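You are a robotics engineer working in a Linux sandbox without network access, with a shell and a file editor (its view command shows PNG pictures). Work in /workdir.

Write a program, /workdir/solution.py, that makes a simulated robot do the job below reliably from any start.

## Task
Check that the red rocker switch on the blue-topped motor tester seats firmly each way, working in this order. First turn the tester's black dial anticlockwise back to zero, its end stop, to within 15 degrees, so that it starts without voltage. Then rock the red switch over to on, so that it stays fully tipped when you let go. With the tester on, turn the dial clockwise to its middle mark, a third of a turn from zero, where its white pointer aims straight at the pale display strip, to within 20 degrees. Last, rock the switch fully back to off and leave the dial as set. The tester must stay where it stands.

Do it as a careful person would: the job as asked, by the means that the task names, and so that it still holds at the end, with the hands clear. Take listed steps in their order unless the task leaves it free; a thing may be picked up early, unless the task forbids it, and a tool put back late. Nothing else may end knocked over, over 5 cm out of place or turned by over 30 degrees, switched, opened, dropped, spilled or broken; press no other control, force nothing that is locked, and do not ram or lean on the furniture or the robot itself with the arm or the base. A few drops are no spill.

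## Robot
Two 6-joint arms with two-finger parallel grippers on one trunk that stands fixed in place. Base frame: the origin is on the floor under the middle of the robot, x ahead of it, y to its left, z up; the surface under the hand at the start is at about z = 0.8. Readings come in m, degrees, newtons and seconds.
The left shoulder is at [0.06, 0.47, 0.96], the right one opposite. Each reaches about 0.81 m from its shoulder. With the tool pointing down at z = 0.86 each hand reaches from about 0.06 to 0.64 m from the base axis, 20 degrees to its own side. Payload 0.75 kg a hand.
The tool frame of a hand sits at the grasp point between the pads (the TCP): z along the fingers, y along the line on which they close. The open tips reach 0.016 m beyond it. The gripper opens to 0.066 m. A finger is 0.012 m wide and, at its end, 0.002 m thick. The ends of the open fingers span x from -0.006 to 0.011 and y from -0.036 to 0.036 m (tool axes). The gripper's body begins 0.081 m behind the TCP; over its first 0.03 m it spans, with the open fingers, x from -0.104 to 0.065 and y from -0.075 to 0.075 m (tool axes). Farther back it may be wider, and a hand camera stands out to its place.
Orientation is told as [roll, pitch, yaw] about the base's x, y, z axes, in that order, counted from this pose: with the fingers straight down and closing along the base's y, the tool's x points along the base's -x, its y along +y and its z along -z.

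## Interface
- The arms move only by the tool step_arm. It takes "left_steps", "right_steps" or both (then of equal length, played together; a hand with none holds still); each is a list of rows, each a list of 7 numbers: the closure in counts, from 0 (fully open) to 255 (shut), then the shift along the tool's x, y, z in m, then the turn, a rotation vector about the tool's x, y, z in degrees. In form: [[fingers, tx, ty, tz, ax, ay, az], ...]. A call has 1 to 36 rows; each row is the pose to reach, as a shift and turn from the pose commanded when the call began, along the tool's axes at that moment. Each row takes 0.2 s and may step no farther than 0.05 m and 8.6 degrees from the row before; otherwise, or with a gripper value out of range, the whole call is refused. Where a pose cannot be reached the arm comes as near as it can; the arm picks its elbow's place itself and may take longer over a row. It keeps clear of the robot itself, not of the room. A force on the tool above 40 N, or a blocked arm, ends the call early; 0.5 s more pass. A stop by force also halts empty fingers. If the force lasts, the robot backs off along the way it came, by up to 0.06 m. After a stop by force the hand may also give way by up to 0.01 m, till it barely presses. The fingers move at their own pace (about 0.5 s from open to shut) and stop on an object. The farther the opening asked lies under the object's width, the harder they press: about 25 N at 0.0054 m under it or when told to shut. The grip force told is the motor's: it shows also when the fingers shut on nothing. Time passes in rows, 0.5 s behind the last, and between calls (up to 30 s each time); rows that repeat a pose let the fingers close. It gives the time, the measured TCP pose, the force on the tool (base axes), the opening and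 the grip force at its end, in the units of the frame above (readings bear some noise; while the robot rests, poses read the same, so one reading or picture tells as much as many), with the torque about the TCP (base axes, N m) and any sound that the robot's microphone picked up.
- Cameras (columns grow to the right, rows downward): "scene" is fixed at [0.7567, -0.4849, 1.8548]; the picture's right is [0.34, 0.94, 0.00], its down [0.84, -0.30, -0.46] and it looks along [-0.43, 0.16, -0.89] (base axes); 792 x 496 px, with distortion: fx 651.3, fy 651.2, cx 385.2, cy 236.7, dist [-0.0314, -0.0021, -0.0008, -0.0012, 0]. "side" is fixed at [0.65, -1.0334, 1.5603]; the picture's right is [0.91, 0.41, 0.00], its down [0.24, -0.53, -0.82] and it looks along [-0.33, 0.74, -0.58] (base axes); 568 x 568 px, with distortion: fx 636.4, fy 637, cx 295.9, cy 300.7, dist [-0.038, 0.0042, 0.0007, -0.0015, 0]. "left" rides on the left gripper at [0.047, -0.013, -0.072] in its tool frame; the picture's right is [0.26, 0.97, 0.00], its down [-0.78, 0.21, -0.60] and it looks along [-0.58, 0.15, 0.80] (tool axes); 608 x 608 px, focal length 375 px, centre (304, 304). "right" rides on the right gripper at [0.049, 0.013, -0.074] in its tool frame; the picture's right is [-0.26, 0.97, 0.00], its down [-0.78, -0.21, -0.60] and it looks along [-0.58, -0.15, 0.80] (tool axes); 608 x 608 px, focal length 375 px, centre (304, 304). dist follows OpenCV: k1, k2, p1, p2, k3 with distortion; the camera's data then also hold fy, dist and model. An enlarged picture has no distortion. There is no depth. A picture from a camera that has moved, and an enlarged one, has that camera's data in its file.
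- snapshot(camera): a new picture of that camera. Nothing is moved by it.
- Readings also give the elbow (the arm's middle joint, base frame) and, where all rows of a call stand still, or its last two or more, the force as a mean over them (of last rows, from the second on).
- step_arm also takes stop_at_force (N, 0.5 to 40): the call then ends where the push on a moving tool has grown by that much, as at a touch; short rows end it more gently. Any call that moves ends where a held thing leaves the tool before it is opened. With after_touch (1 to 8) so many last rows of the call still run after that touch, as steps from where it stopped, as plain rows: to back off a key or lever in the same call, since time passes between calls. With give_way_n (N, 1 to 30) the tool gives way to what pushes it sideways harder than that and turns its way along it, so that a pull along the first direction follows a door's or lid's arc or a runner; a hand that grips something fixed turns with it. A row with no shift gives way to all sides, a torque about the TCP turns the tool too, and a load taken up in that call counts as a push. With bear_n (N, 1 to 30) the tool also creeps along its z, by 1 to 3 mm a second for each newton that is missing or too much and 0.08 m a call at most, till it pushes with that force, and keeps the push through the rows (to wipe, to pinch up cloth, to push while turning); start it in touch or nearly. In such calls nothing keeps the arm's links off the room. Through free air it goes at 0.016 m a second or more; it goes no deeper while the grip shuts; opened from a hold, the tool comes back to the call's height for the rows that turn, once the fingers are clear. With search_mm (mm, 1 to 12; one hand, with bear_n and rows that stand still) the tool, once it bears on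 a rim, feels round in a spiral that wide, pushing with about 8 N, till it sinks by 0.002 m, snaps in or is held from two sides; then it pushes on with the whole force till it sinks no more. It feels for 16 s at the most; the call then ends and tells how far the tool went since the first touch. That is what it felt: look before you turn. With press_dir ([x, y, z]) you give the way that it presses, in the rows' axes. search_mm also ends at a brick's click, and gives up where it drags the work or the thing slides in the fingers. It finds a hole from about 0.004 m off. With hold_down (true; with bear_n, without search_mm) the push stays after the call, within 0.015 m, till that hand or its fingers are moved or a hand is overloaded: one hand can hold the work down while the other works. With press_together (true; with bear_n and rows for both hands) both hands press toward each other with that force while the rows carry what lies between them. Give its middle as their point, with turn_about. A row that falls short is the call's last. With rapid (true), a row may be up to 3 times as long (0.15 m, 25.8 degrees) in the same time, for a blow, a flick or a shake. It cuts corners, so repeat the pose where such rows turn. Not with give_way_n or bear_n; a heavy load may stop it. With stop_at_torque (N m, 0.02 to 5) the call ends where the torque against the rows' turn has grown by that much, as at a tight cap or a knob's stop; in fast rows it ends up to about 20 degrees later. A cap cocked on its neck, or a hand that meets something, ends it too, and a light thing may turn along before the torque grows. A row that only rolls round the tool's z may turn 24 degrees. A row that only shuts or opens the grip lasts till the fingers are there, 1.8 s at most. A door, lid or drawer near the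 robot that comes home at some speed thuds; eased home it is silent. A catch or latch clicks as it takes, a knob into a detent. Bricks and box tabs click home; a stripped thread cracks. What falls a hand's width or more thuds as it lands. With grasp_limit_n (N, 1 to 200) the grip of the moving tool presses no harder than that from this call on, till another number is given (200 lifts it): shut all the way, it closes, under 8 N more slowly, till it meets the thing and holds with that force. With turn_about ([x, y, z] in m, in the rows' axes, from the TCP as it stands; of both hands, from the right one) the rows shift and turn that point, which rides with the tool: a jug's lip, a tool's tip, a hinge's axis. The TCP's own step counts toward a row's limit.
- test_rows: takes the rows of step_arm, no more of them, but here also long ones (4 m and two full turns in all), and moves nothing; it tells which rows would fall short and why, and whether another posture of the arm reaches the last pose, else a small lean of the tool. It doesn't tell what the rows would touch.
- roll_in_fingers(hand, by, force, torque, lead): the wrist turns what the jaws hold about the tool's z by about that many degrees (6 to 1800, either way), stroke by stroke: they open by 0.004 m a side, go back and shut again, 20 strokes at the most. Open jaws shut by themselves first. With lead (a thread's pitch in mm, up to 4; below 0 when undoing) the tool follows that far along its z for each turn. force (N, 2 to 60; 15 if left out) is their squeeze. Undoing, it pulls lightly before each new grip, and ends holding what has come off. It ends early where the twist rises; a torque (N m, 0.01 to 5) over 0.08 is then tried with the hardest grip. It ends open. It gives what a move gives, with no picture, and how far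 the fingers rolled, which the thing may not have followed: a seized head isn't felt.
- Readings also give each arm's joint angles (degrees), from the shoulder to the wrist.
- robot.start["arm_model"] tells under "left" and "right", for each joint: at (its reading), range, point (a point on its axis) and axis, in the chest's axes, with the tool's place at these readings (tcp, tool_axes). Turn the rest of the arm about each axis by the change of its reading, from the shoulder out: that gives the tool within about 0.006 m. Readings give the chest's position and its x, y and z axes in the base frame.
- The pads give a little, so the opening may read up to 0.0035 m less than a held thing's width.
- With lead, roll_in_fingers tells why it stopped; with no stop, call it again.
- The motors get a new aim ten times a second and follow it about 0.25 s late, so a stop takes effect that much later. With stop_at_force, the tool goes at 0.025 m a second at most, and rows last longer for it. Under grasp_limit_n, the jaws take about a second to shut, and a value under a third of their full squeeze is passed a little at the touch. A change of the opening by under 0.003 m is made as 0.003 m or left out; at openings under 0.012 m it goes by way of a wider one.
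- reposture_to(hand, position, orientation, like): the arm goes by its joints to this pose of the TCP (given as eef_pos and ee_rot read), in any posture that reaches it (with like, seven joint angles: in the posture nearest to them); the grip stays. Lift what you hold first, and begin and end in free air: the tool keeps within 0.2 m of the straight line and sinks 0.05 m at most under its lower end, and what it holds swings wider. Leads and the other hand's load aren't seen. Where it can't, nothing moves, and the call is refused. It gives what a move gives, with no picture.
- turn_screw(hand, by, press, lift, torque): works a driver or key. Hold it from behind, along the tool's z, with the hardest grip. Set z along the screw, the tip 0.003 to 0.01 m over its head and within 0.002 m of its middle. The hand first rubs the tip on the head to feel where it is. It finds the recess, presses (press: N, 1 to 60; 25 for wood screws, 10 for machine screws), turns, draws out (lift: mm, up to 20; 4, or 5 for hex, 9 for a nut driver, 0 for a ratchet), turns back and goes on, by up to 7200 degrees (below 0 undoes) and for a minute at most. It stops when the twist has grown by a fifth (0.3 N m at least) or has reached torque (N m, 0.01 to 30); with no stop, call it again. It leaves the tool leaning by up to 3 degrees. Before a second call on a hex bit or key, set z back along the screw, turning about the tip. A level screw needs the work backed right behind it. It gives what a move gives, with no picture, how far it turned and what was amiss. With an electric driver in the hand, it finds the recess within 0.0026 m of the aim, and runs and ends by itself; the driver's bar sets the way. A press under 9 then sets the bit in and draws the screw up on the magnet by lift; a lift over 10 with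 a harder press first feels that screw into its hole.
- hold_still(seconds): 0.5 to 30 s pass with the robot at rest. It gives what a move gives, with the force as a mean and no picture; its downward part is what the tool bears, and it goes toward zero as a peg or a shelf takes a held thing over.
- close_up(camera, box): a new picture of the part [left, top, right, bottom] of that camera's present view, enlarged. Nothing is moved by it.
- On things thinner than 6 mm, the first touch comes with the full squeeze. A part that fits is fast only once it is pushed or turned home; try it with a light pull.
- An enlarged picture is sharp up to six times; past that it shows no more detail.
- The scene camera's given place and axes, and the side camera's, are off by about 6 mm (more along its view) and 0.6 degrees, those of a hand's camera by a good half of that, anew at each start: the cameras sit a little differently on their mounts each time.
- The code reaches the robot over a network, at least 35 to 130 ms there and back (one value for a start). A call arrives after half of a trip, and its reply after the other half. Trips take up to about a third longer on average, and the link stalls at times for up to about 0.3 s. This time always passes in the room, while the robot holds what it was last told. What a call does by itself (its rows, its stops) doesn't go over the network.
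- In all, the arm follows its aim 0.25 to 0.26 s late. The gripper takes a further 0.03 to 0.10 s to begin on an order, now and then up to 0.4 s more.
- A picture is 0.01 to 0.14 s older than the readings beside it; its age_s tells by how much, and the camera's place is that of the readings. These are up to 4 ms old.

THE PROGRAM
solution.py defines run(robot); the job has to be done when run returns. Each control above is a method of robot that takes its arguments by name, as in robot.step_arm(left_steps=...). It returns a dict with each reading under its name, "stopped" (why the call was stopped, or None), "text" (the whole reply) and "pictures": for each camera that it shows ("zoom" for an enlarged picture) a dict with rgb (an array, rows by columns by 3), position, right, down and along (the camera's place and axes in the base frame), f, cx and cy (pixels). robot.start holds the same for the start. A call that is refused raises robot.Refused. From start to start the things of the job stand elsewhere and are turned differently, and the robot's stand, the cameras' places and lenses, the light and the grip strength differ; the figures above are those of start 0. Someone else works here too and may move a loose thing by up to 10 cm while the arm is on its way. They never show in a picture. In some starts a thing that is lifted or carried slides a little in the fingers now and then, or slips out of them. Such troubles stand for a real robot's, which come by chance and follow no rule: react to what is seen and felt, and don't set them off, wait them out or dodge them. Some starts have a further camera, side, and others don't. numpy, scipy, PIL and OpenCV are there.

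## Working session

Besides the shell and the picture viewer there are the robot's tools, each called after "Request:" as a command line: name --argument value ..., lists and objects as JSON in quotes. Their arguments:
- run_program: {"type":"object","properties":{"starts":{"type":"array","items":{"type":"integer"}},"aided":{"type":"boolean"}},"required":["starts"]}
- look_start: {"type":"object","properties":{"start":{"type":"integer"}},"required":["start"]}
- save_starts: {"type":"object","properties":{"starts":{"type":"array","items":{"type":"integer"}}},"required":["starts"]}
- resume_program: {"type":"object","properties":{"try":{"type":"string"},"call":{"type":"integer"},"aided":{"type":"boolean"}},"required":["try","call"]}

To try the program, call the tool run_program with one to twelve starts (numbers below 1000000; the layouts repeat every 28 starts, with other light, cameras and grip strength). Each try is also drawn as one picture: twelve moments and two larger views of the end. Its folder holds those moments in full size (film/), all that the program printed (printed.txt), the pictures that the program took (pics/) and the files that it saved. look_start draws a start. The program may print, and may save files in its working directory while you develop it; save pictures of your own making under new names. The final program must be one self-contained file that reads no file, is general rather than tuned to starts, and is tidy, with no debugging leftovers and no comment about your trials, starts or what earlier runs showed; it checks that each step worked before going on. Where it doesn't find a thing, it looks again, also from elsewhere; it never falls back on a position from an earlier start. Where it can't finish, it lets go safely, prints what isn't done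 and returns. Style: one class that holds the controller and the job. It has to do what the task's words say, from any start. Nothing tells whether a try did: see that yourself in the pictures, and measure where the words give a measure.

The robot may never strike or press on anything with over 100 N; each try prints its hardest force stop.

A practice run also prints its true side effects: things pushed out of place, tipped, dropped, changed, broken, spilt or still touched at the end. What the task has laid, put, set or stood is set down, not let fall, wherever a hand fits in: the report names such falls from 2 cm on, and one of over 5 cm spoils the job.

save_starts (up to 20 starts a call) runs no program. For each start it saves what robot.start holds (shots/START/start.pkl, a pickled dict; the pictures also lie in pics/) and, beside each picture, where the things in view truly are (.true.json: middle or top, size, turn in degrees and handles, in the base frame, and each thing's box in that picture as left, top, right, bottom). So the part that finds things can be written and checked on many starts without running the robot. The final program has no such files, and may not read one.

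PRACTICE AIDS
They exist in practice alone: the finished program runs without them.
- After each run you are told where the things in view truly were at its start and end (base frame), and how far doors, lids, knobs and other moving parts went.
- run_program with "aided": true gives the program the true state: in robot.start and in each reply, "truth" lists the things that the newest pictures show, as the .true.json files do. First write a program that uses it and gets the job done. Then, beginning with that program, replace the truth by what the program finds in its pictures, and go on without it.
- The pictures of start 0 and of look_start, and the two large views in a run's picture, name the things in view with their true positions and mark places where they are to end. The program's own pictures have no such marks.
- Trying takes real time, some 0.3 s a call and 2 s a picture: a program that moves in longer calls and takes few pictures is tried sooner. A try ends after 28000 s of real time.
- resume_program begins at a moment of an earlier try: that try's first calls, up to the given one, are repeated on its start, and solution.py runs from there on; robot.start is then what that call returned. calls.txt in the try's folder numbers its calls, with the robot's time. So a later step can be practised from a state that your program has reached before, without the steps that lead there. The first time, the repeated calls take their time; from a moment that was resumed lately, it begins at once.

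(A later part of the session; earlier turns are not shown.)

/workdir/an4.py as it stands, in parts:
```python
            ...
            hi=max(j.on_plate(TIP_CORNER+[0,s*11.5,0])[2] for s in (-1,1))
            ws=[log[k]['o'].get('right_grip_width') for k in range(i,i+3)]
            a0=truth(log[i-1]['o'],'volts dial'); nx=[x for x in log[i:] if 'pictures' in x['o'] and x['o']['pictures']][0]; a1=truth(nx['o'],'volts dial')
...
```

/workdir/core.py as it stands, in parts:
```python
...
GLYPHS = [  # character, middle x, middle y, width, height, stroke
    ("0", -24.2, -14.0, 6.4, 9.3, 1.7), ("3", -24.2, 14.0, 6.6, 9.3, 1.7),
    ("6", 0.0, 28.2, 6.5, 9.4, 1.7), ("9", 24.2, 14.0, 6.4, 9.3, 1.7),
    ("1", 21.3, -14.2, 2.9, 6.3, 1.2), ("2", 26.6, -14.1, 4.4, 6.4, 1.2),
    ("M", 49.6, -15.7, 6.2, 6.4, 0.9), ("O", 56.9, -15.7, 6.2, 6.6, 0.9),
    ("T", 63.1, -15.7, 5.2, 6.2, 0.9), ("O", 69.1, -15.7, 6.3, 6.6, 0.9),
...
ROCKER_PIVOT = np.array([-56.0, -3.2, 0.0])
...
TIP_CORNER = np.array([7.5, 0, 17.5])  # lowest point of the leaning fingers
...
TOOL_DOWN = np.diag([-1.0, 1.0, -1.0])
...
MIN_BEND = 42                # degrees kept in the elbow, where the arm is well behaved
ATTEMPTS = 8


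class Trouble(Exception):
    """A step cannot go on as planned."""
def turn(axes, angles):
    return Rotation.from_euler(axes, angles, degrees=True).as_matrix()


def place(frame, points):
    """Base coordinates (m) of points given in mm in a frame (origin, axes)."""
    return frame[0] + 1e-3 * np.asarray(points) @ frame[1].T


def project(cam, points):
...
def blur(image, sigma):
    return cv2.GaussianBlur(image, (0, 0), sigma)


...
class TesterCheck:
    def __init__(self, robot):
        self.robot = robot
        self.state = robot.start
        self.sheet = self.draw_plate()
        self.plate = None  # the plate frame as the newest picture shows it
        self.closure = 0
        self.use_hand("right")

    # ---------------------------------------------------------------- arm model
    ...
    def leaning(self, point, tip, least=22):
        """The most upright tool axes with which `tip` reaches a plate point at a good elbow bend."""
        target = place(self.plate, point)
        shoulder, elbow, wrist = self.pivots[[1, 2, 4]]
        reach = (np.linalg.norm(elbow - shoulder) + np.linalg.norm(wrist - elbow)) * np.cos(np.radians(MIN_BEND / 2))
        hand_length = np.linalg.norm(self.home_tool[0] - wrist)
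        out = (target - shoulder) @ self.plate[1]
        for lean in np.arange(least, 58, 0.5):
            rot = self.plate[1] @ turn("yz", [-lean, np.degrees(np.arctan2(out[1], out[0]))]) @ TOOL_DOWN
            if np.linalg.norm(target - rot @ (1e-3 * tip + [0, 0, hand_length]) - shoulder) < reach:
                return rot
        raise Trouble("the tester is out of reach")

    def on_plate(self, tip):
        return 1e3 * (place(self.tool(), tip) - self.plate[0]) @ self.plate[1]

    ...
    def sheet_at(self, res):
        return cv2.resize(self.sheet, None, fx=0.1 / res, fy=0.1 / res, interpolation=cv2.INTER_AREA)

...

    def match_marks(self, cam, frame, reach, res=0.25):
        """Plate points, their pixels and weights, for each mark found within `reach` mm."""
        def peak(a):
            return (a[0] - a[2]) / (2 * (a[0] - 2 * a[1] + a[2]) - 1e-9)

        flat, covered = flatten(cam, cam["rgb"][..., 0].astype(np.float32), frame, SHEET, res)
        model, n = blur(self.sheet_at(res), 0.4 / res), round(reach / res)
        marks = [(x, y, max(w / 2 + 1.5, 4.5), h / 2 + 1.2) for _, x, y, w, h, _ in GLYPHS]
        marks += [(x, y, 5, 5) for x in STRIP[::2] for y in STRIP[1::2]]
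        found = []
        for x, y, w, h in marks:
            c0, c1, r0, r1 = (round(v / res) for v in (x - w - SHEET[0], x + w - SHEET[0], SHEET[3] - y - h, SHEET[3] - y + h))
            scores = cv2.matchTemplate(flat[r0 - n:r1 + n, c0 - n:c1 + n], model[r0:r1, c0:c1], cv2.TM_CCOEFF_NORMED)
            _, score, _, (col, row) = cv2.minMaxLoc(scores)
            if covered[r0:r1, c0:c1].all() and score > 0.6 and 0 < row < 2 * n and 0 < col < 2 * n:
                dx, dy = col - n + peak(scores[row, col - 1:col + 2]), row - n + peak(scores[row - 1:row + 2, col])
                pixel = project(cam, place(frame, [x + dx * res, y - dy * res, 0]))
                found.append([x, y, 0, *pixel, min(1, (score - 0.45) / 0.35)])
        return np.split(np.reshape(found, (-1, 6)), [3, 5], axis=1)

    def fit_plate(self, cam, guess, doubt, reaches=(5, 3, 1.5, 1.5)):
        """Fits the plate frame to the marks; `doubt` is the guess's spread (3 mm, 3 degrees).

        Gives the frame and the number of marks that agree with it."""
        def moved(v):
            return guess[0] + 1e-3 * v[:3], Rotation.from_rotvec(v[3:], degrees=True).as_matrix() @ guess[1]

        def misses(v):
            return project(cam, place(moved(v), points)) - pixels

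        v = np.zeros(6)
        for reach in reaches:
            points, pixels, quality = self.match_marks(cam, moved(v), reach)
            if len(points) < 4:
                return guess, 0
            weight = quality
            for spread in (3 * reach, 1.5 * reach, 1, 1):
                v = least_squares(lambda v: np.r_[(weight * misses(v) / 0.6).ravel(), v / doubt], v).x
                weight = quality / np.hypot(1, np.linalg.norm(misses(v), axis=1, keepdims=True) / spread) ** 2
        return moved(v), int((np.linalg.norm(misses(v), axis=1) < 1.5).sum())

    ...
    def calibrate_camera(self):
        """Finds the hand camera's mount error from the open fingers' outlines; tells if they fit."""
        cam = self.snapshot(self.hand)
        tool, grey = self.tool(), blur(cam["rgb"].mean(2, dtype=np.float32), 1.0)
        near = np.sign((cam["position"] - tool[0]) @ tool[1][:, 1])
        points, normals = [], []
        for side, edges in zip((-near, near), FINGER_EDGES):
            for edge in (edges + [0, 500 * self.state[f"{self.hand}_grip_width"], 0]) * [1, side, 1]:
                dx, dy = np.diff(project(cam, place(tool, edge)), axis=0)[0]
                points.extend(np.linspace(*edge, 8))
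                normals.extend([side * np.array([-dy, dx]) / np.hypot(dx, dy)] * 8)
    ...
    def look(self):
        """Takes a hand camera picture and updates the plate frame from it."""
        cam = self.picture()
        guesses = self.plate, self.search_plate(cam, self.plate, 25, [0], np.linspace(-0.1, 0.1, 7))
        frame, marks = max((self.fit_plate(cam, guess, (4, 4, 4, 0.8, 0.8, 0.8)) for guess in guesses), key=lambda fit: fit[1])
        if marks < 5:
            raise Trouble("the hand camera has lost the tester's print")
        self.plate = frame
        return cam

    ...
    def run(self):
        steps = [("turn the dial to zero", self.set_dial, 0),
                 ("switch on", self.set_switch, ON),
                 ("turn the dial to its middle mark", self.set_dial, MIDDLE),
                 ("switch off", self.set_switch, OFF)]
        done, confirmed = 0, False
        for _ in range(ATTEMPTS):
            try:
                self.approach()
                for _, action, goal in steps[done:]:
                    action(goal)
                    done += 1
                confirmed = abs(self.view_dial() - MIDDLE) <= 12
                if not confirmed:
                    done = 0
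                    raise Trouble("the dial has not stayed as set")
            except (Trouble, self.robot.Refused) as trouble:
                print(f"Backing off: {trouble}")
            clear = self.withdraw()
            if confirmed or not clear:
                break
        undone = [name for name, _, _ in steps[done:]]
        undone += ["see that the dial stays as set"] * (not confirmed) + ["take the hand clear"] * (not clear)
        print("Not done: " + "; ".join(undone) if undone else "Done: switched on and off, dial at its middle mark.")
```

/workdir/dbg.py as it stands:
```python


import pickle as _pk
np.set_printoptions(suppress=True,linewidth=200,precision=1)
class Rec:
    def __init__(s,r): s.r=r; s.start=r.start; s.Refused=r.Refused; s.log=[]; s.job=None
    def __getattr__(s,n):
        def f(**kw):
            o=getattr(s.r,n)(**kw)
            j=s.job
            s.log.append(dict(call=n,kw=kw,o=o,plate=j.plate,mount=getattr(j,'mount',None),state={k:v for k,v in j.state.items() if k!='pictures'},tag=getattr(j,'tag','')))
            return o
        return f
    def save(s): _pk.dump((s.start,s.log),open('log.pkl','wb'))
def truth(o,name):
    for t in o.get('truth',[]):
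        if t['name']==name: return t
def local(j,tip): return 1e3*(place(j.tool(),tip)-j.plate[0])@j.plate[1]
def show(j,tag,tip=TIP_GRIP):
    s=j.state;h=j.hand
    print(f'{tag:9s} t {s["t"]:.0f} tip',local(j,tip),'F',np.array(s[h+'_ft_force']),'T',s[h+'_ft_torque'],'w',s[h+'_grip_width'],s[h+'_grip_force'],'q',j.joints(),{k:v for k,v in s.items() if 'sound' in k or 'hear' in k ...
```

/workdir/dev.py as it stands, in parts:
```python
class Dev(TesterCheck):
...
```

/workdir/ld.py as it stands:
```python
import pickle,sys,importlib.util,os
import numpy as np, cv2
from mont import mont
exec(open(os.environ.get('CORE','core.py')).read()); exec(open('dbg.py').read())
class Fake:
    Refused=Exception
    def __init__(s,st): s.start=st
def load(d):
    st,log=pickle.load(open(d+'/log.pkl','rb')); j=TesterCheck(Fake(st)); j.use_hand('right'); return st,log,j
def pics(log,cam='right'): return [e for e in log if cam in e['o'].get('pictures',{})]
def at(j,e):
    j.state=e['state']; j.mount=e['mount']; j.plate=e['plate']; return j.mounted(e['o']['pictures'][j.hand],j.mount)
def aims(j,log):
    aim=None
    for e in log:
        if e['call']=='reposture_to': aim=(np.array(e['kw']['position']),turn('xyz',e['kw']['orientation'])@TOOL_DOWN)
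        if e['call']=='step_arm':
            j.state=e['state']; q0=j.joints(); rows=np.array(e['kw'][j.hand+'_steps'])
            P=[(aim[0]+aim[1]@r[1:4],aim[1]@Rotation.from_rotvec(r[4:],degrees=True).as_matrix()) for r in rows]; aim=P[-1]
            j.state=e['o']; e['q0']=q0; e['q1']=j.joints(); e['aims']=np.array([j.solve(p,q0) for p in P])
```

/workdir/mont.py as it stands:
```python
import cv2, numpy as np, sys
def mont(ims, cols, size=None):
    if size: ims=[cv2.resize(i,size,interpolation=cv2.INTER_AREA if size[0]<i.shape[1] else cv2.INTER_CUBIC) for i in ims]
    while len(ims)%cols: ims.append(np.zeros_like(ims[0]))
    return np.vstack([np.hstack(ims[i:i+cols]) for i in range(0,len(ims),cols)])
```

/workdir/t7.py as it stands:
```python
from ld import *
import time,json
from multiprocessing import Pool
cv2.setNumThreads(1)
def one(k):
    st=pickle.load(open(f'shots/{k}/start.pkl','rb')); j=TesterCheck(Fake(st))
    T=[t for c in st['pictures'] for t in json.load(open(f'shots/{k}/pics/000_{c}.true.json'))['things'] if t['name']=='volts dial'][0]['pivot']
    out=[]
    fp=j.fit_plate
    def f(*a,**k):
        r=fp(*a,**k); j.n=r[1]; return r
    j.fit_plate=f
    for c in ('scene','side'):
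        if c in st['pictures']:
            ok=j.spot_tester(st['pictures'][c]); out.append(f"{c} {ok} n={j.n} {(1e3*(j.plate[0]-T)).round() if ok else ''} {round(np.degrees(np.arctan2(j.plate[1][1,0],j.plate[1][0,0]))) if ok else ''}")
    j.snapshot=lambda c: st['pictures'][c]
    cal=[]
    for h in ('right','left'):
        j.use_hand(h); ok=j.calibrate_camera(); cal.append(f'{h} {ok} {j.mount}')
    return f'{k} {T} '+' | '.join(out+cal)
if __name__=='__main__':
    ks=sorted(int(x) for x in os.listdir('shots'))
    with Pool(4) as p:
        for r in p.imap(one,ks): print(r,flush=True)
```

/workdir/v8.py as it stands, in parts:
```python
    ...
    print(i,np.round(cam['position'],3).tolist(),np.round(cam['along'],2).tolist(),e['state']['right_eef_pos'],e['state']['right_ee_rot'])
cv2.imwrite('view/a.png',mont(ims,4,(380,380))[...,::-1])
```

```bash
cd /workdir && cat runs/019_start151/trace.txt | cut -c1-200; cat > an7.py <<'EOF'
import re,glob,sys,numpy as np
for d in sorted(sum([glob.glob(f'runs/{p}*/trace.txt') for p in sys.argv[1:]],[])):
    t=open(d).read()
    D=[(float(a),float(b)) for a,b in re.findall(r'dial (-?\d+) marks .*?true dial (-?[\d.]+)',t)]
    R=re.findall(r'rocker (-?\d+) marks .*?true dial (-?[\d.]+|None) sw (-?[\d.]+)',t)
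    M=[max(int(a),int(b)) for a,b in re.findall(r'marks \[(\d+), (\d+)\]',t)]
    F=[np.linalg.norm([float(x) for x in f.split()]) for f in re.findall(r'^      \[.*?\] \[(.*?)\]',t,re.M)]
    print(d.split('/')[1],'dialerr',round(max(abs(a-b) for a,b in D),1),'strokes',t.count('twist'),'presses',t.count('  press'),'clicks',t.count('click'),'minmarks',min(M),'Fpress',round(max(F)),'rocker',' '.join(f'{a}({c},d{b})' for a,b,c in R),'maxreach',max(int(x) for x in re.findall(r'calls (\d+) marks',t)))
EOF
python an7.py 014 015 019
```

```text
survey right [0.39, -0.237, 1.076] True [25] [0.619, -0.104, 0.848]
t 13 dial 60 marks [23, 23] [true dial 60.0 sw -12.0 at [0.609, -0.115, 0.852] yaw -90.0]
  reach [ 0.  -0.8 -1.5] calls 5 marks [17, 17] lean 28 1.6/-0.6 0.4/-1.5
  twist -45 w [0.0224, 0.0224, 0.0224, 0.0353, 0.0353]
t 28 dial 23 marks [16, 16] [true dial 23.1 sw -12.0 at [0.608, -0.115, 0.852] yaw -90.0]
  reach [-0.3  0.4  1.1] calls 2 marks [18, 18] lean 28 0.4/+1.0
  twist -32 w [0.022, 0.022, 0.022, 0.0357, 0.0357]
t 40 dial 0 marks [21, 21] [true dial -0.0 sw -12.0 at [0.608, -0.115, 0.852] yaw -90.0]
t 43 dial 1 marks [22, 22] [true dial -0.0 sw -12.0 at [0.608, -0.115, 0.852] yaw -90.0]
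t 51 rocker -15 marks [16, 16] [true dial -0.0 sw -12.0 at [0.608, -0.115, 0.852] yaw -90.0]
  reach [-0.6 -1.3  0.6] calls 5 marks [11, 11] lean 50 1.2/+1.4 1.0/+0.6
  press [-56.    3.3   8.2]
      [-55.4   3.3   9.9] [2. 2. 6.] 
      [-55.5   3.3   8.9] [-1. -1.  7.] 
      [-55.5   3.9   6.2] [-5. -4.  6.] click
      [-55.8   4.4   6.1] [3. 2. 7.] 
      [-55.9   4.   17.6] [13. 11. -2.] 
t 65 rocker 13 marks [15, 15] [true dial 0.0 sw 12.0 at [0.608, -0.115, 0.852] yaw -90.0]
t 71 dial -1 marks [23, 23] [true dial 0.0 sw 12.0 at [0.608, -0.115, 0.852] yaw -90.0]
  reach [-0.6  1.3  0.1] calls 5 marks [16, 16] lean 28 0.7/+2.0 0.9/+0.4
  twist 45 w [0.0224, 0.0224, 0.0224, 0.0365, 0.0365]
t 87 dial 42 marks [17, 17] [true dial 40.7 sw 12.0 at [0.608, -0.115, 0.852] yaw -90.0]
  reach [ 0.9  0.9 -0. ] calls 5 marks [16, 16] lean 28 0.5/-2.2 1.9/-3.2 1.0/-1.2 1.0/+0.6
  twist 45 w [0.0224, 0.0224, 0.0224, 0.0353, 0.0353]
t 104 dial 80 marks [17, 17] [true dial 79.5 sw 12.0 at [0.608, -0.115, 0.852] yaw -90.0]
  reach [ 1.1  0.3 -1.6] calls 2 marks [16, 16] lean 28 0.6/-1.4
  twist 45 w [0.0228, 0.0228, 0.0224, 0.0365, 0.0365]
t 118 dial 116 marks [17, 17] [true dial 114.8 sw 12.0 at [0.608, -0.115, 0.852] yaw -90.0]
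t 121 dial 116 marks [24, 24] [true dial 114.8 sw 12.0 at [0.608, -0.115, 0.852] yaw -90.0]
t 129 rocker 13 marks [16, 16] [true dial 114.8 sw 12.0 at [0.608, -0.115, 0.852] yaw -90.0]
  reach [ 0.8 -0.6  0.3] calls 4 marks [11, 11] lean 50 0.8/+0.1
  press [-56.   -9.7   8.2]
      [-55.9 -10.    9.1] [-11.  -6.   5.] 
      [-56.6  -9.5   9. ] [-4. -1.  5.] 
      [-57.   -8.7   8.8] [4. 4. 7.] 
      [-56.1  -9.3   6.2] [3. 4. 8.] click
      [-56.   -9.2   6.1] [9. 8. 9.] 
      [-55.6  -8.9  19.3] [-1. -1. -2.] 
t 142 rocker -14 marks [16, 16] [true dial 114.8 sw -12.0 at [0.608, -0.115, 0.852] yaw -90.0]
t 148 dial 116 marks [24, 24] [true dial 114.8 sw -12.0 at [0.608, -0.115, 0.852] yaw -90.0]
Done: switched on and off, dial at its middle mark.
014_start10 dialerr 2.2 strokes 8 presses 2 clicks 2 minmarks 8 Fpress 24 rocker -13(-12.0,d0.0) 13(12.0,d0.0) 12(12.0,d123.2) -13(-12.0,d123.2) maxreach 5
014_start19 dialerr 2.0 strokes 8 presses 2 clicks 2 minmarks 8 Fpress 17 rocker -14(-12.0,d-0.0) 11(12.0,d0.0) 12(12.0,d121.0) -14(-11.9,d121.0) maxreach 6
014_start23 dialerr 1.9 strokes 5 presses 2 clicks 2 minmarks 5 Fpress 13 rocker -14(-12.0,d-0.0) 10(12.0,d0.0) 11(12.0,d119.9) -14(-12.0,d119.9) maxreach 5
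014_start8 dialerr 2.4 strokes 8 presses 2 clicks 2 minmarks 9 Fpress 19 rocker -13(-12.0,d-0.0) 11(12.0,d0.0) 11(12.0,d116.1) -13(-12.0,d116.1) maxreach 6
015_start1 dialerr 1.3 strokes 5 presses 2 clicks 2 minmarks 8 Fpress 21 rocker -14(-12.0,d-0.0) 11(12.0,d0.0) 11(12.0,d114.7) -14(-12.0,d114.7) maxreach 5
015_start11 dialerr 1.2 strokes 5 presses 2 clicks 2 minmarks 9 Fpress 13 rocker -13(-12.0,d-0.0) 14(12.0,d0.0) 13(12.0,d114.8) -16(-12.0,d114.8) maxreach 7
015_start3 dialerr 2.0 strokes 5 presses 2 clicks 2 minmarks 9 Fpress 14 rocker -13(-12.0,d-0.0) 13(12.0,d0.0) 13(12.0,d117.1) -13(-12.0,d117.1) maxreach 6
015_start4 dialerr 1.8 strokes 6 presses 2 clicks 2 minmarks 9 Fpress 19 rocker -14(-12.0,d-0.0) 12(12.0,d0.0) 12(12.0,d119.2) -13(-12.0,d119.2) maxreach 9
015_start5 dialerr 1.7 strokes 6 presses 2 clicks 2 minmarks 9 Fpress 14 rocker -13(-12.0,d0.1) 12(12.0,d0.1) 13(12.0,d120.6) -12(-12.0,d120.6) maxreach 7
015_start6 dialerr 2.0 strokes 6 presses 2 clicks 2 minmarks 9 Fpress 16 rocker -14(-12.0,d-0.0) 11(12.0,d0.0) 12(12.0,d119.7) -13(-12.0,d119.7) maxreach 11
019_start128 dialerr 2.0 strokes 5 presses 2 clicks 2 minmarks 9 Fpress 13 rocker -13(-12.0,d-0.0) 11(12.0,d0.0) 11(12.0,d118.5) -14(-12.0,d118.5) maxreach 6
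019_start139 dialerr 1.8 strokes 8 presses 2 clicks 2 minmarks 8 Fpress 16 rocker -13(-12.0,d-0.0) 12(12.0,d0.0) 13(12.0,d119.8) -14(-12.0,d119.8) maxreach 5
019_start144 dialerr 2.0 strokes 5 presses 2 clicks 2 minmarks 8 Fpress 13 rocker -15(-12.0,d-0.0) 12(12.0,d0.0) 12(12.0,d117.2) -13(-12.0,d117.2) maxreach 9
019_start151 dialerr 1.3 strokes 5 presses 2 clicks 2 minmarks 11 Fpress 17 rocker -15(-12.0,d-0.0) 13(12.0,d0.0) 13(12.0,d114.8) -14(-12.0,d114.8) maxreach 5
019_start17 dialerr 1.7 strokes 5 presses 2 clicks 2 minmarks 11 Fpress 13 rocker -16(-12.0,d-0.0) 14(12.0,d0.0) 13(12.0,d115.3) -16(-12.0,d115.3) maxreach 16
019_start22 dialerr 3.0 strokes 5 presses 2 clicks 2 minmarks 7 Fpress 13 rocker -13(-12.0,d-0.0) 11(12.0,d0.0) 12(12.0,d114.3) -13(-12.0,d114.3) maxreach 6
```

```bash
cd /workdir && grep -n -E "marks \[[0-9]+, [5-8]\]" runs/01[459]*/trace.txt | cut -c1-170; cat > v9.py <<'EOF'
from ld import *
import sys,glob
ims=[]
for d in sys.argv[1:]:
    st,log,j=load(d); res=[]
    idx=[i for i,e in enumerate(log) if 'right' in e['o'].get('pictures',{}) and e['call']=='snapshot']
    for i in idx[2:]:
        cam=at(j,log[i]); pl=log[i+1]['plate']
        pts,pix,q=j.match_marks(cam,pl,1.5); ok=np.linalg.norm(project(cam,place(pl,pts))-pix,axis=1)<1.5
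        res.append((ok.sum(),i,cam,pl,pix,ok))
    res.sort(key=lambda r:r[0])
    for n,i,cam,pl,pix,ok in res[:2]:
        im=cam['rgb'].copy()
        for g in GLYPHS:
            u=project(cam,place(pl,[g[1],g[2],0])); cv2.circle(im,tuple(np.clip(u,-999,2000).astype(int).tolist()),3,(255,0,255),-1)
        for p,o in zip(pix,ok): cv2.circle(im,tuple(p.astype(int).tolist()),12,(0,255,0) if o else (255,0,0),2)
        cv2.putText(im,f'{d[5:]} #{i} n={n}',(5,590),0,0.8,(255,255,0),2); ims.append(im)
cv2.imwrite('view/a.png',mont(ims,3,(520,520))[...,::-1])
EOF
python v9.py runs/014_start23 runs/019_start22 runs/019_start128
```

```text
runs/014_start10/trace.txt:13:  reach [-0.   0.6  1.4] calls 4 marks [8, 8] lean 51 0.3/+1.3
runs/014_start19/trace.txt:13:  reach [-0.2  0.6  0.1] calls 4 marks [8, 8] lean 51 0.7/-0.1
runs/014_start23/trace.txt:9:t 55 rocker -14 marks [0, 8] [true dial -0.0 sw -12.0 at [0.558, -0.065, 0.852] yaw -90.0]
runs/014_start23/trace.txt:10:  reach [-0.3  1.   0.4] calls 5 marks [5, 5] lean 49 0.8/-1.6 0.7/-0.0
runs/014_start23/trace.txt:18:t 71 rocker 10 marks [8, 8] [true dial 0.0 sw 12.0 at [0.558, -0.065, 0.852] yaw -90.0]
runs/014_start23/trace.txt:31:  reach [-0.7 -0.4  0. ] calls 5 marks [8, 8] lean 49 1.1/-1.2 0.6/+0.2
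runs/015_start1/trace.txt:10:  reach [-0.3  0.   0.6] calls 4 marks [8, 8] lean 49 0.5/+0.4
runs/019_start139/trace.txt:14:  reach [0.4 0.7 0. ] calls 5 marks [8, 8] lean 50 0.9/-1.4 0.7/+0.0
runs/019_start144/trace.txt:11:  reach [-0.6 -0.2 -0.5] calls 6 marks [8, 8] lean 50 0.8/-2.0 1.0/-1.3 0.3/-0.6
runs/019_start22/trace.txt:11:  reach [-0.1  0.8 -0.1] calls 6 marks [7, 7] lean 50 1.0/-1.7 1.2/-1.1 0.7/+0.0
```

View /workdir/view/a.png

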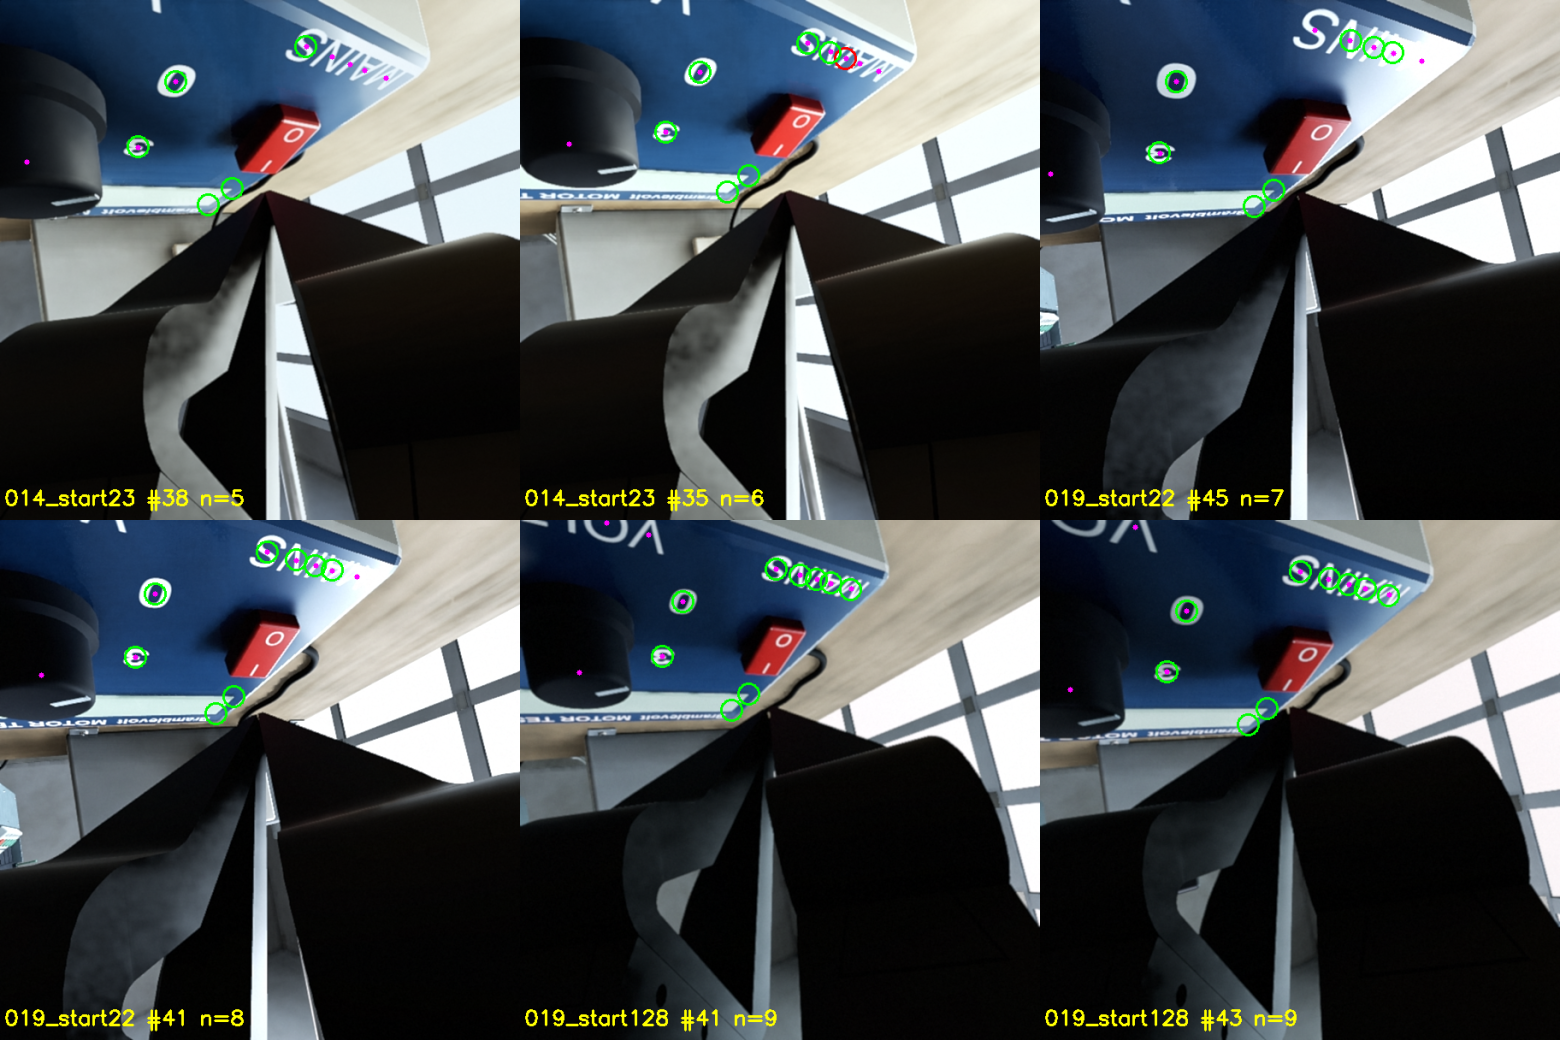

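```bash
cd /workdir && cat > t10.py <<'EOF'
from ld import *
import sys,glob,inspect,textwrap
src=open('core.py').read()
a=src.index('    def match_marks'); b=src.index('    def fit_plate')
base=textwrap.dedent(src[a:b])
def variant(code):
    ns=dict(globals()); exec(code,ns); return ns['match_marks']
hp=lambda s:base.replace("        found = []\n"[4:],f"    flat, model = (v - blur(v, {s} / res) for v in (flat, model))\n    found = []\n")
nomains=lambda c:c.replace("in GLYPHS]","in GLYPHS if x > -40]")
V={'plain':base,'hp3':hp(3),'hp1.5':hp(1.5),'plain-M':nomains(base),'hp3-M':nomains(hp(3)),'hp1.5-M':nomains(hp(1.5))}
V={k:variant(v) for k,v in V.items()}
rows=[]
for d in sorted(glob.glob('runs/01[459]*')):
    st,log,j=load(d)
    idx=[i for i,e in enumerate(log) if 'right' in e['o'].get('pictures',{}) and e['call']=='snapshot' and e['plate'] is not None]
    for i in idx[2:]:
        e=log[i]; cam=at(j,e)
        if e['state']['right_grip_width']>0.01: continue
        tipz=j.on_plate(TIP_CORNER)[2]
        if tipz>30: continue
        out=[];ref=None
        for k,f in V.items():
            j.match_marks=f.__get__(j)
            fr,n=j.fit_plate(cam,e['plate'],(4,4,4,.8,.8,.8))
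            p=place(fr,ROCKER_PIVOT+[0,0,8])
            if ref is None: ref=p
            out.append(f'{n:2d}/{1e3*np.linalg.norm(p-ref):.1f}')
        print(d[5:].ljust(13),i,f'z{tipz:.0f}',' '.join(out))
EOF
OMP_NUM_THREADS=1 python t10.py
```

```text
014_start10   46 z27  8/0.0  8/0.0  8/0.1  4/0.3  4/0.7  4/0.4
014_start10   48 z17  8/0.0  8/0.0  8/0.1  4/0.4  4/0.6  4/0.5
014_start10   110 z27 11/0.0 11/0.0 11/0.0  6/0.1  6/0.1  6/0.1
014_start10   112 z15 10/0.0 10/0.0 10/0.0  6/0.1  6/0.1  6/0.1
014_start19   44 z24  8/0.0  8/0.0  8/0.1  4/0.6  4/0.9  4/0.7
014_start19   46 z15  8/0.0  8/0.1  8/0.2  4/0.4  4/0.6  4/0.5
014_start19   114 z25 12/0.0 12/0.0 12/0.0  8/0.3  8/0.3  8/0.3
014_start19   116 z15 10/0.0 10/0.0 10/0.0  6/0.2  6/0.2  6/0.2
014_start23   35 z26  6/0.0  8/0.3  8/0.4  4/0.2  4/0.4  4/0.3
014_start23   38 z15  5/0.0  8/0.3  8/0.4  4/0.3  4/0.2  4/0.3
014_start23   85 z26 10/0.0 10/0.2 10/0.2  6/0.2  6/0.2  6/0.1
014_start23   88 z15  8/0.0  9/0.1  9/0.2  5/0.1  5/0.1  5/0.1
014_start8    44 z29  9/0.0  9/0.1  8/0.1  4/0.3  4/0.6  4/0.7
014_start8    46 z16  9/0.0  8/0.1  8/0.1  4/0.2  4/0.3  4/0.7
014_start8    109 z22 13/0.0 13/0.0 13/0.1  8/0.3  8/0.3  8/0.4
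014_start8    111 z16 11/0.0 11/0.1 10/0.1  6/0.2  6/0.1  6/0.3
015_start1    34 z25 11/0.0 10/0.0 10/0.0  6/0.2  6/0.2  6/0.2
015_start1    36 z16  8/0.0  8/0.0  8/0.1  4/0.8  4/1.1  4/1.0
015_start1    83 z26 12/0.0 11/0.0 11/0.0  7/0.5  7/0.6  7/0.7
015_start1    85 z16 11/0.0 10/0.0 10/0.0  6/0.2  6/0.2  6/0.1
015_start11   41 z25 11/0.0 11/0.0 11/0.1  6/0.1  6/0.1  6/0.1
015_start11   45 z14  9/0.0  9/0.0  9/0.0  5/0.2  5/0.2  5/0.2
015_start11   98 z26 12/0.0 12/0.0 12/0.0  7/0.5  7/0.5  7/0.6
015_start11   100 z16 11/0.0 11/0.0 11/0.0  6/0.1  6/0.1  6/0.1
015_start3    38 z25 12/0.0 11/0.0 11/0.0  7/0.5  7/0.5  7/0.6
015_start3    40 z14  9/0.0  9/0.0  9/0.0  5/0.2  5/0.2  5/0.2
015_start3    89 z25 13/0.0 13/0.0 13/0.0  8/0.2  8/0.2  8/0.3
015_start3    92 z16 11/0.0 11/0.0 11/0.0  6/0.2  6/0.1  6/0.2
015_start4    36 z25 10/0.0 11/0.1 11/0.1  6/0.1  6/0.1  6/0.1
015_start4    38 z16  9/0.0  9/0.2  9/0.1  5/0.2  5/0.2  5/0.1
015_start4    103 z23 12/0.0 12/0.0 12/0.1  7/0.5  7/0.5  7/0.6
015_start4    105 z14 11/0.0 11/0.0 11/0.1  6/0.1  6/0.2  6/0.2
015_start5    37 z24 11/0.0 11/0.0 11/0.0  6/0.2  6/0.1  6/0.1
015_start5    40 z15  9/0.0 10/0.0 10/0.0  5/0.2  5/0.2  5/0.2
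015_start5    101 z27 11/0.0 11/0.0 11/0.0  6/0.2  6/0.2  6/0.2
015_start5    103 z16 10/0.0 10/0.0 10/0.0  5/0.2  5/0.2  5/0.2
015_start6    42 z25  9/0.0  8/0.0  8/0.0  4/0.7  4/1.0  4/0.9
015_start6    46 z14  9/0.0  9/0.0  9/0.0  5/0.2  5/0.2  5/0.1
015_start6    106 z27 12/0.0 12/0.0 12/0.1  7/0.6  7/0.6  7/0.7
015_start6    109 z15 11/0.0 10/0.0 11/0.0  6/0.2  6/0.2  6/0.2
015_start6    114 z16 10/0.0 10/0.0 10/0.0  6/0.2  6/0.2  6/0.2
019_start128  41 z27  9/0.0  9/0.0  9/0.0  4/0.4  4/1.1  4/1.0
019_start128  43 z15  9/0.0  8/0.1  8/0.0  4/0.7  4/1.0  4/1.1
019_start128  90 z28 12/0.0 12/0.0 12/0.0  7/0.4  7/0.6  7/0.7
019_start128  92 z15 11/0.0 11/0.0 11/0.0  6/0.2  6/0.2  6/0.2
019_start128  94 z14 10/0.0 10/0.0 10/0.0  5/0.2  5/0.2  5/0.1
019_start139  46 z26  8/0.0  8/0.0  8/0.0  4/0.2  4/0.2  4/0.2
019_start139  49 z15  8/0.0  8/0.0  8/0.1  4/0.5  4/0.5  4/0.3
019_start139  112 z27 12/0.0 12/0.0 11/0.0  7/0.5  7/0.7  7/0.7
019_start139  114 z15 10/0.0 10/0.0 10/0.0  6/0.1  6/0.1  6/0.1
019_start144  38 z26  8/0.0  8/0.0  8/0.0  4/0.9  4/1.3  4/1.2
019_start144  42 z15  8/0.0  8/0.0  8/0.1  4/0.8  4/0.9  4/0.9
019_start144  96 z27 11/0.0 10/0.0 10/0.0  6/0.2  6/0.2  6/0.2
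019_start144  100 z15 10/0.0  9/0.0  9/0.0  5/0.1  5/0.1  5/0.2
019_start151  38 z25 12/0.0 12/0.0 12/0.1  7/0.4  7/0.5  7/0.5
019_start151  41 z16 11/0.0 11/0.0 10/0.0  6/0.1  6/0.1  6/0.1
019_start151  90 z23 13/0.0 13/0.0 13/0.0  8/0.2  8/0.2  8/0.2
019_start151  92 z15 11/0.0 11/0.0 11/0.0  6/0.2  6/0.2  6/0.2
019_start17   55 z27 12/0.0 12/0.0 12/0.0  8/0.3  8/0.3  8/0.3
019_start17   57 z15 11/0.0 10/0.1 10/0.1  6/0.1  6/0.1  6/0.2
019_start17   108 z27 13/0.0 13/0.0 13/0.1  8/0.2  8/0.3  8/0.3
019_start17   110 z15 12/0.0 12/0.1 12/0.1  7/0.4  7/0.5  7/0.6
019_start22   41 z26  8/0.0  8/0.1  8/0.0  4/0.2  4/0.6  4/0.5
019_start22   45 z15  7/0.0  6/0.2  6/0.1  4/0.3  4/0.5  4/0.5
019_start22   93 z25 10/0.0 11/0.0 11/0.0  6/0.2  6/0.2  6/0.2
019_start22   96 z15  9/0.0  9/0.0  9/0.0  5/0.2  5/0.2  5/0.3
```

```bash
cd /workdir && python - <<'EOF'
s=open('core.py').read()
s=s.replace('''        model, n = blur(self.sheet_at(res), 0.4 / res), round(reach / res)
''','''        model, n = blur(self.sheet_at(res), 0.4 / res), round(reach / res)
        flat, model = (image - blur(image, 3 / res) for image in (flat, model))  # takes out the slope of a glare
''')
s=s.replace("        if marks < 5:\n            raise Trouble(\"the hand camera has lost","        if marks < 4:\n            raise Trouble(\"the hand camera has lost")
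s=s.replace("ATTEMPTS = 8\n","SWINGS = (0, -12, 12) * 3    # degrees to the side from which each attempt comes, for another view\n")
s=s.replace('''        self.closure = 0
        self.use_hand''','''        self.closure = 0
        self.swing = 0
        self.use_hand''')
s=s.replace('''        out = (target - shoulder) @ self.plate[1]
        for lean in np.arange(least, 58, 0.5):
            rot = self.plate[1] @ turn("yz", [-lean, np.degrees(np.arctan2(out[1], out[0]))]) @ TOOL_DOWN
''','''        out = (target - shoulder) @ self.plate[1]
        bearing = np.degrees(np.arctan2(out[1], out[0])) + self.swing
        for lean in np.arange(least, 58, 0.5):
            rot = self.plate[1] @ turn("yz", [-lean, bearing]) @ TOOL_DOWN
''')
s=s.replace('''        for _ in range(ATTEMPTS):
            try:
''','''        for swing in SWINGS:
            self.swing = swing
            try:
''')
open('core.py','w').write(s)
EOF
diff core_v2.py core.py; OMP_NUM_THREADS=1 timeout 570 python t7.py > t7.out; awk '{print $1,$5,$6,$7}' t7.out | awk -F'n=' '{split($2,a," "); if (a[1]<15) print}' | tr '\n' ';'; echo; grep -c "side True" t7.out; grep -c "scene True" t7.out; grep -o "side False n=[0-9]*" t7.out | tr '\n' ';'
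```

```text
50c50
< ATTEMPTS = 8
---
> SWINGS = (0, -12, 12) * 3    # degrees to the side from which each attempt comes, for another view
107a108
>         self.swing = 0
160a162
>         bearing = np.degrees(np.arctan2(out[1], out[0])) + self.swing
162c164
<             rot = self.plate[1] @ turn("yz", [-lean, np.degrees(np.arctan2(out[1], out[0]))]) @ TOOL_DOWN
---
>             rot = self.plate[1] @ turn("yz", [-lean, bearing]) @ TOOL_DOWN
285a288
>         flat, model = (image - blur(image, 3 / res) for image in (flat, model))  # takes out the slope of a glare
369c372
<         if marks < 5:
---
>         if marks < 4:
374,375c377,380
<     def spot_tester(self, cam):
<         """Searches the bench in a picture for the tester, however it is turned; tells if it is there."""
---
>     def spot_tester(self, cam, scales=(0,), tilt=0.01):
>         """Searches the bench in a picture for the tester, however it is turned; tells if it is there.
> 
>         `scales` and `tilt` (degrees) allow for the error in the camera's pose."""
377,381c382,390
<         guess = self.search_plate(cam, bench, 750, range(0, 360, 4), res=1.5)
<         frame, marks = self.fit_plate(cam, guess, (50, 50, 50, 0.01, 0.01, 5))
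<         if marks >= 8:
<             self.plate = frame
<         return marks >= 8
---
>         for scale in scales:
>             guess = self.search_plate(cam, bench, 750, range(0, 360, 4), [scale], res=1.5)
>             frame, marks = self.fit_plate(cam, guess, (50, 50, 50, tilt, tilt, 5))
>             rocker = project(cam, place(frame, ROCKER_PIVOT + ROCKER_BOX[4:] * [0.5, 0.5, 1]))
>             red, green, blue = (np.median(sample(channel, rocker)) for channel in np.moveaxis(cam["rgb"], 2, 0))
>             if marks >= (5 if red > 1.5 * max(green, blue) else 8):  # glare can wash out much of the print
>                 self.plate = frame
>                 return True
>         return False
422,424c431,432
<             rot = turn("yz", [-5, bearing])
<             self.travel((self.pivots[1] + rot @ [0.38, 0, 0.08], rot @ TOOL_DOWN))
<             return self.spot_tester(self.picture())
---
>             self.travel((self.pivots[1] + turn("z", bearing) @ [0.4, 0, 0.13], turn("yz", [-18, bearing]) @ TOOL_DOWN))
>             return self.spot_tester(self.picture(), scales=(0, -0.08, 0.08, -0.16, 0.16), tilt=5)
446c454
<         guess = self.search_plate(cam, self.plate, 120, range(-8, 9, 4), np.arange(-0.15, 0.16, 0.05))
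---
>         guess = self.search_plate(cam, self.plate, 120, range(-12, 13, 4), np.linspace(-0.25, 0.25, 11))
552c560,561
<         for _ in range(ATTEMPTS):
---
>         for swing in SWINGS:
>             self.swing = swing
7 scene True n=14;16 scene True n=14;23 scene True n=14;106 scene True n=12;111 scene True n=14;118 scene True n=14;126 scene True n=7;128 scene True n=7;137 scene True n=14;139 scene True n=8;152 scene True n=6;156 scene True n=13;
94
100
side False n=0;side False n=6;side False n=0;side False n=0;side False n=0;side False n=4;
```

```bash
cd /workdir && cat > fault.py <<'EOF'

_find=Dev.find_tester; _reach=Dev.reach; _run0=run
def _f(s):
    _find(s)
    if not hasattr(s,'faults'):
        s.faults=0
        a=s.rng.uniform(0,2*np.pi); y=s.rng.uniform(-15,15)
        s.plate=(s.plate[0]+0.1*np.array([np.cos(a),np.sin(a),0]), s.plate[1]@turn('z',y)); print('Shifted sighting',round(np.degrees(a)),round(y))
    print('Attempt swing',s.swing)
def _r(s,point,tip,rot):
    _reach(s,point,tip,rot)
    sw=truth(s.robot.log[-1]['o'],'tester power switch')
    s.reaches=getattr(s,'reaches',0)+1
    if s.faults==0 or (s.faults==1 and s.reaches>=6):
        s.faults+=1; raise Trouble('injected')
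Dev.find_tester=_f; Dev.reach=_r
def run(robot):
    global SWINGS
    Dev.rng=np.random.default_rng(int(1e4*abs(robot.start['right_eef_pos'][0])))
    if Dev.rng.random()<0.5: SWINGS=(0,12,-12)*3
    _run0(robot)
EOF
cat core.py dbg.py dev.py fault.py > solution.py
```

```text
(no output)
```

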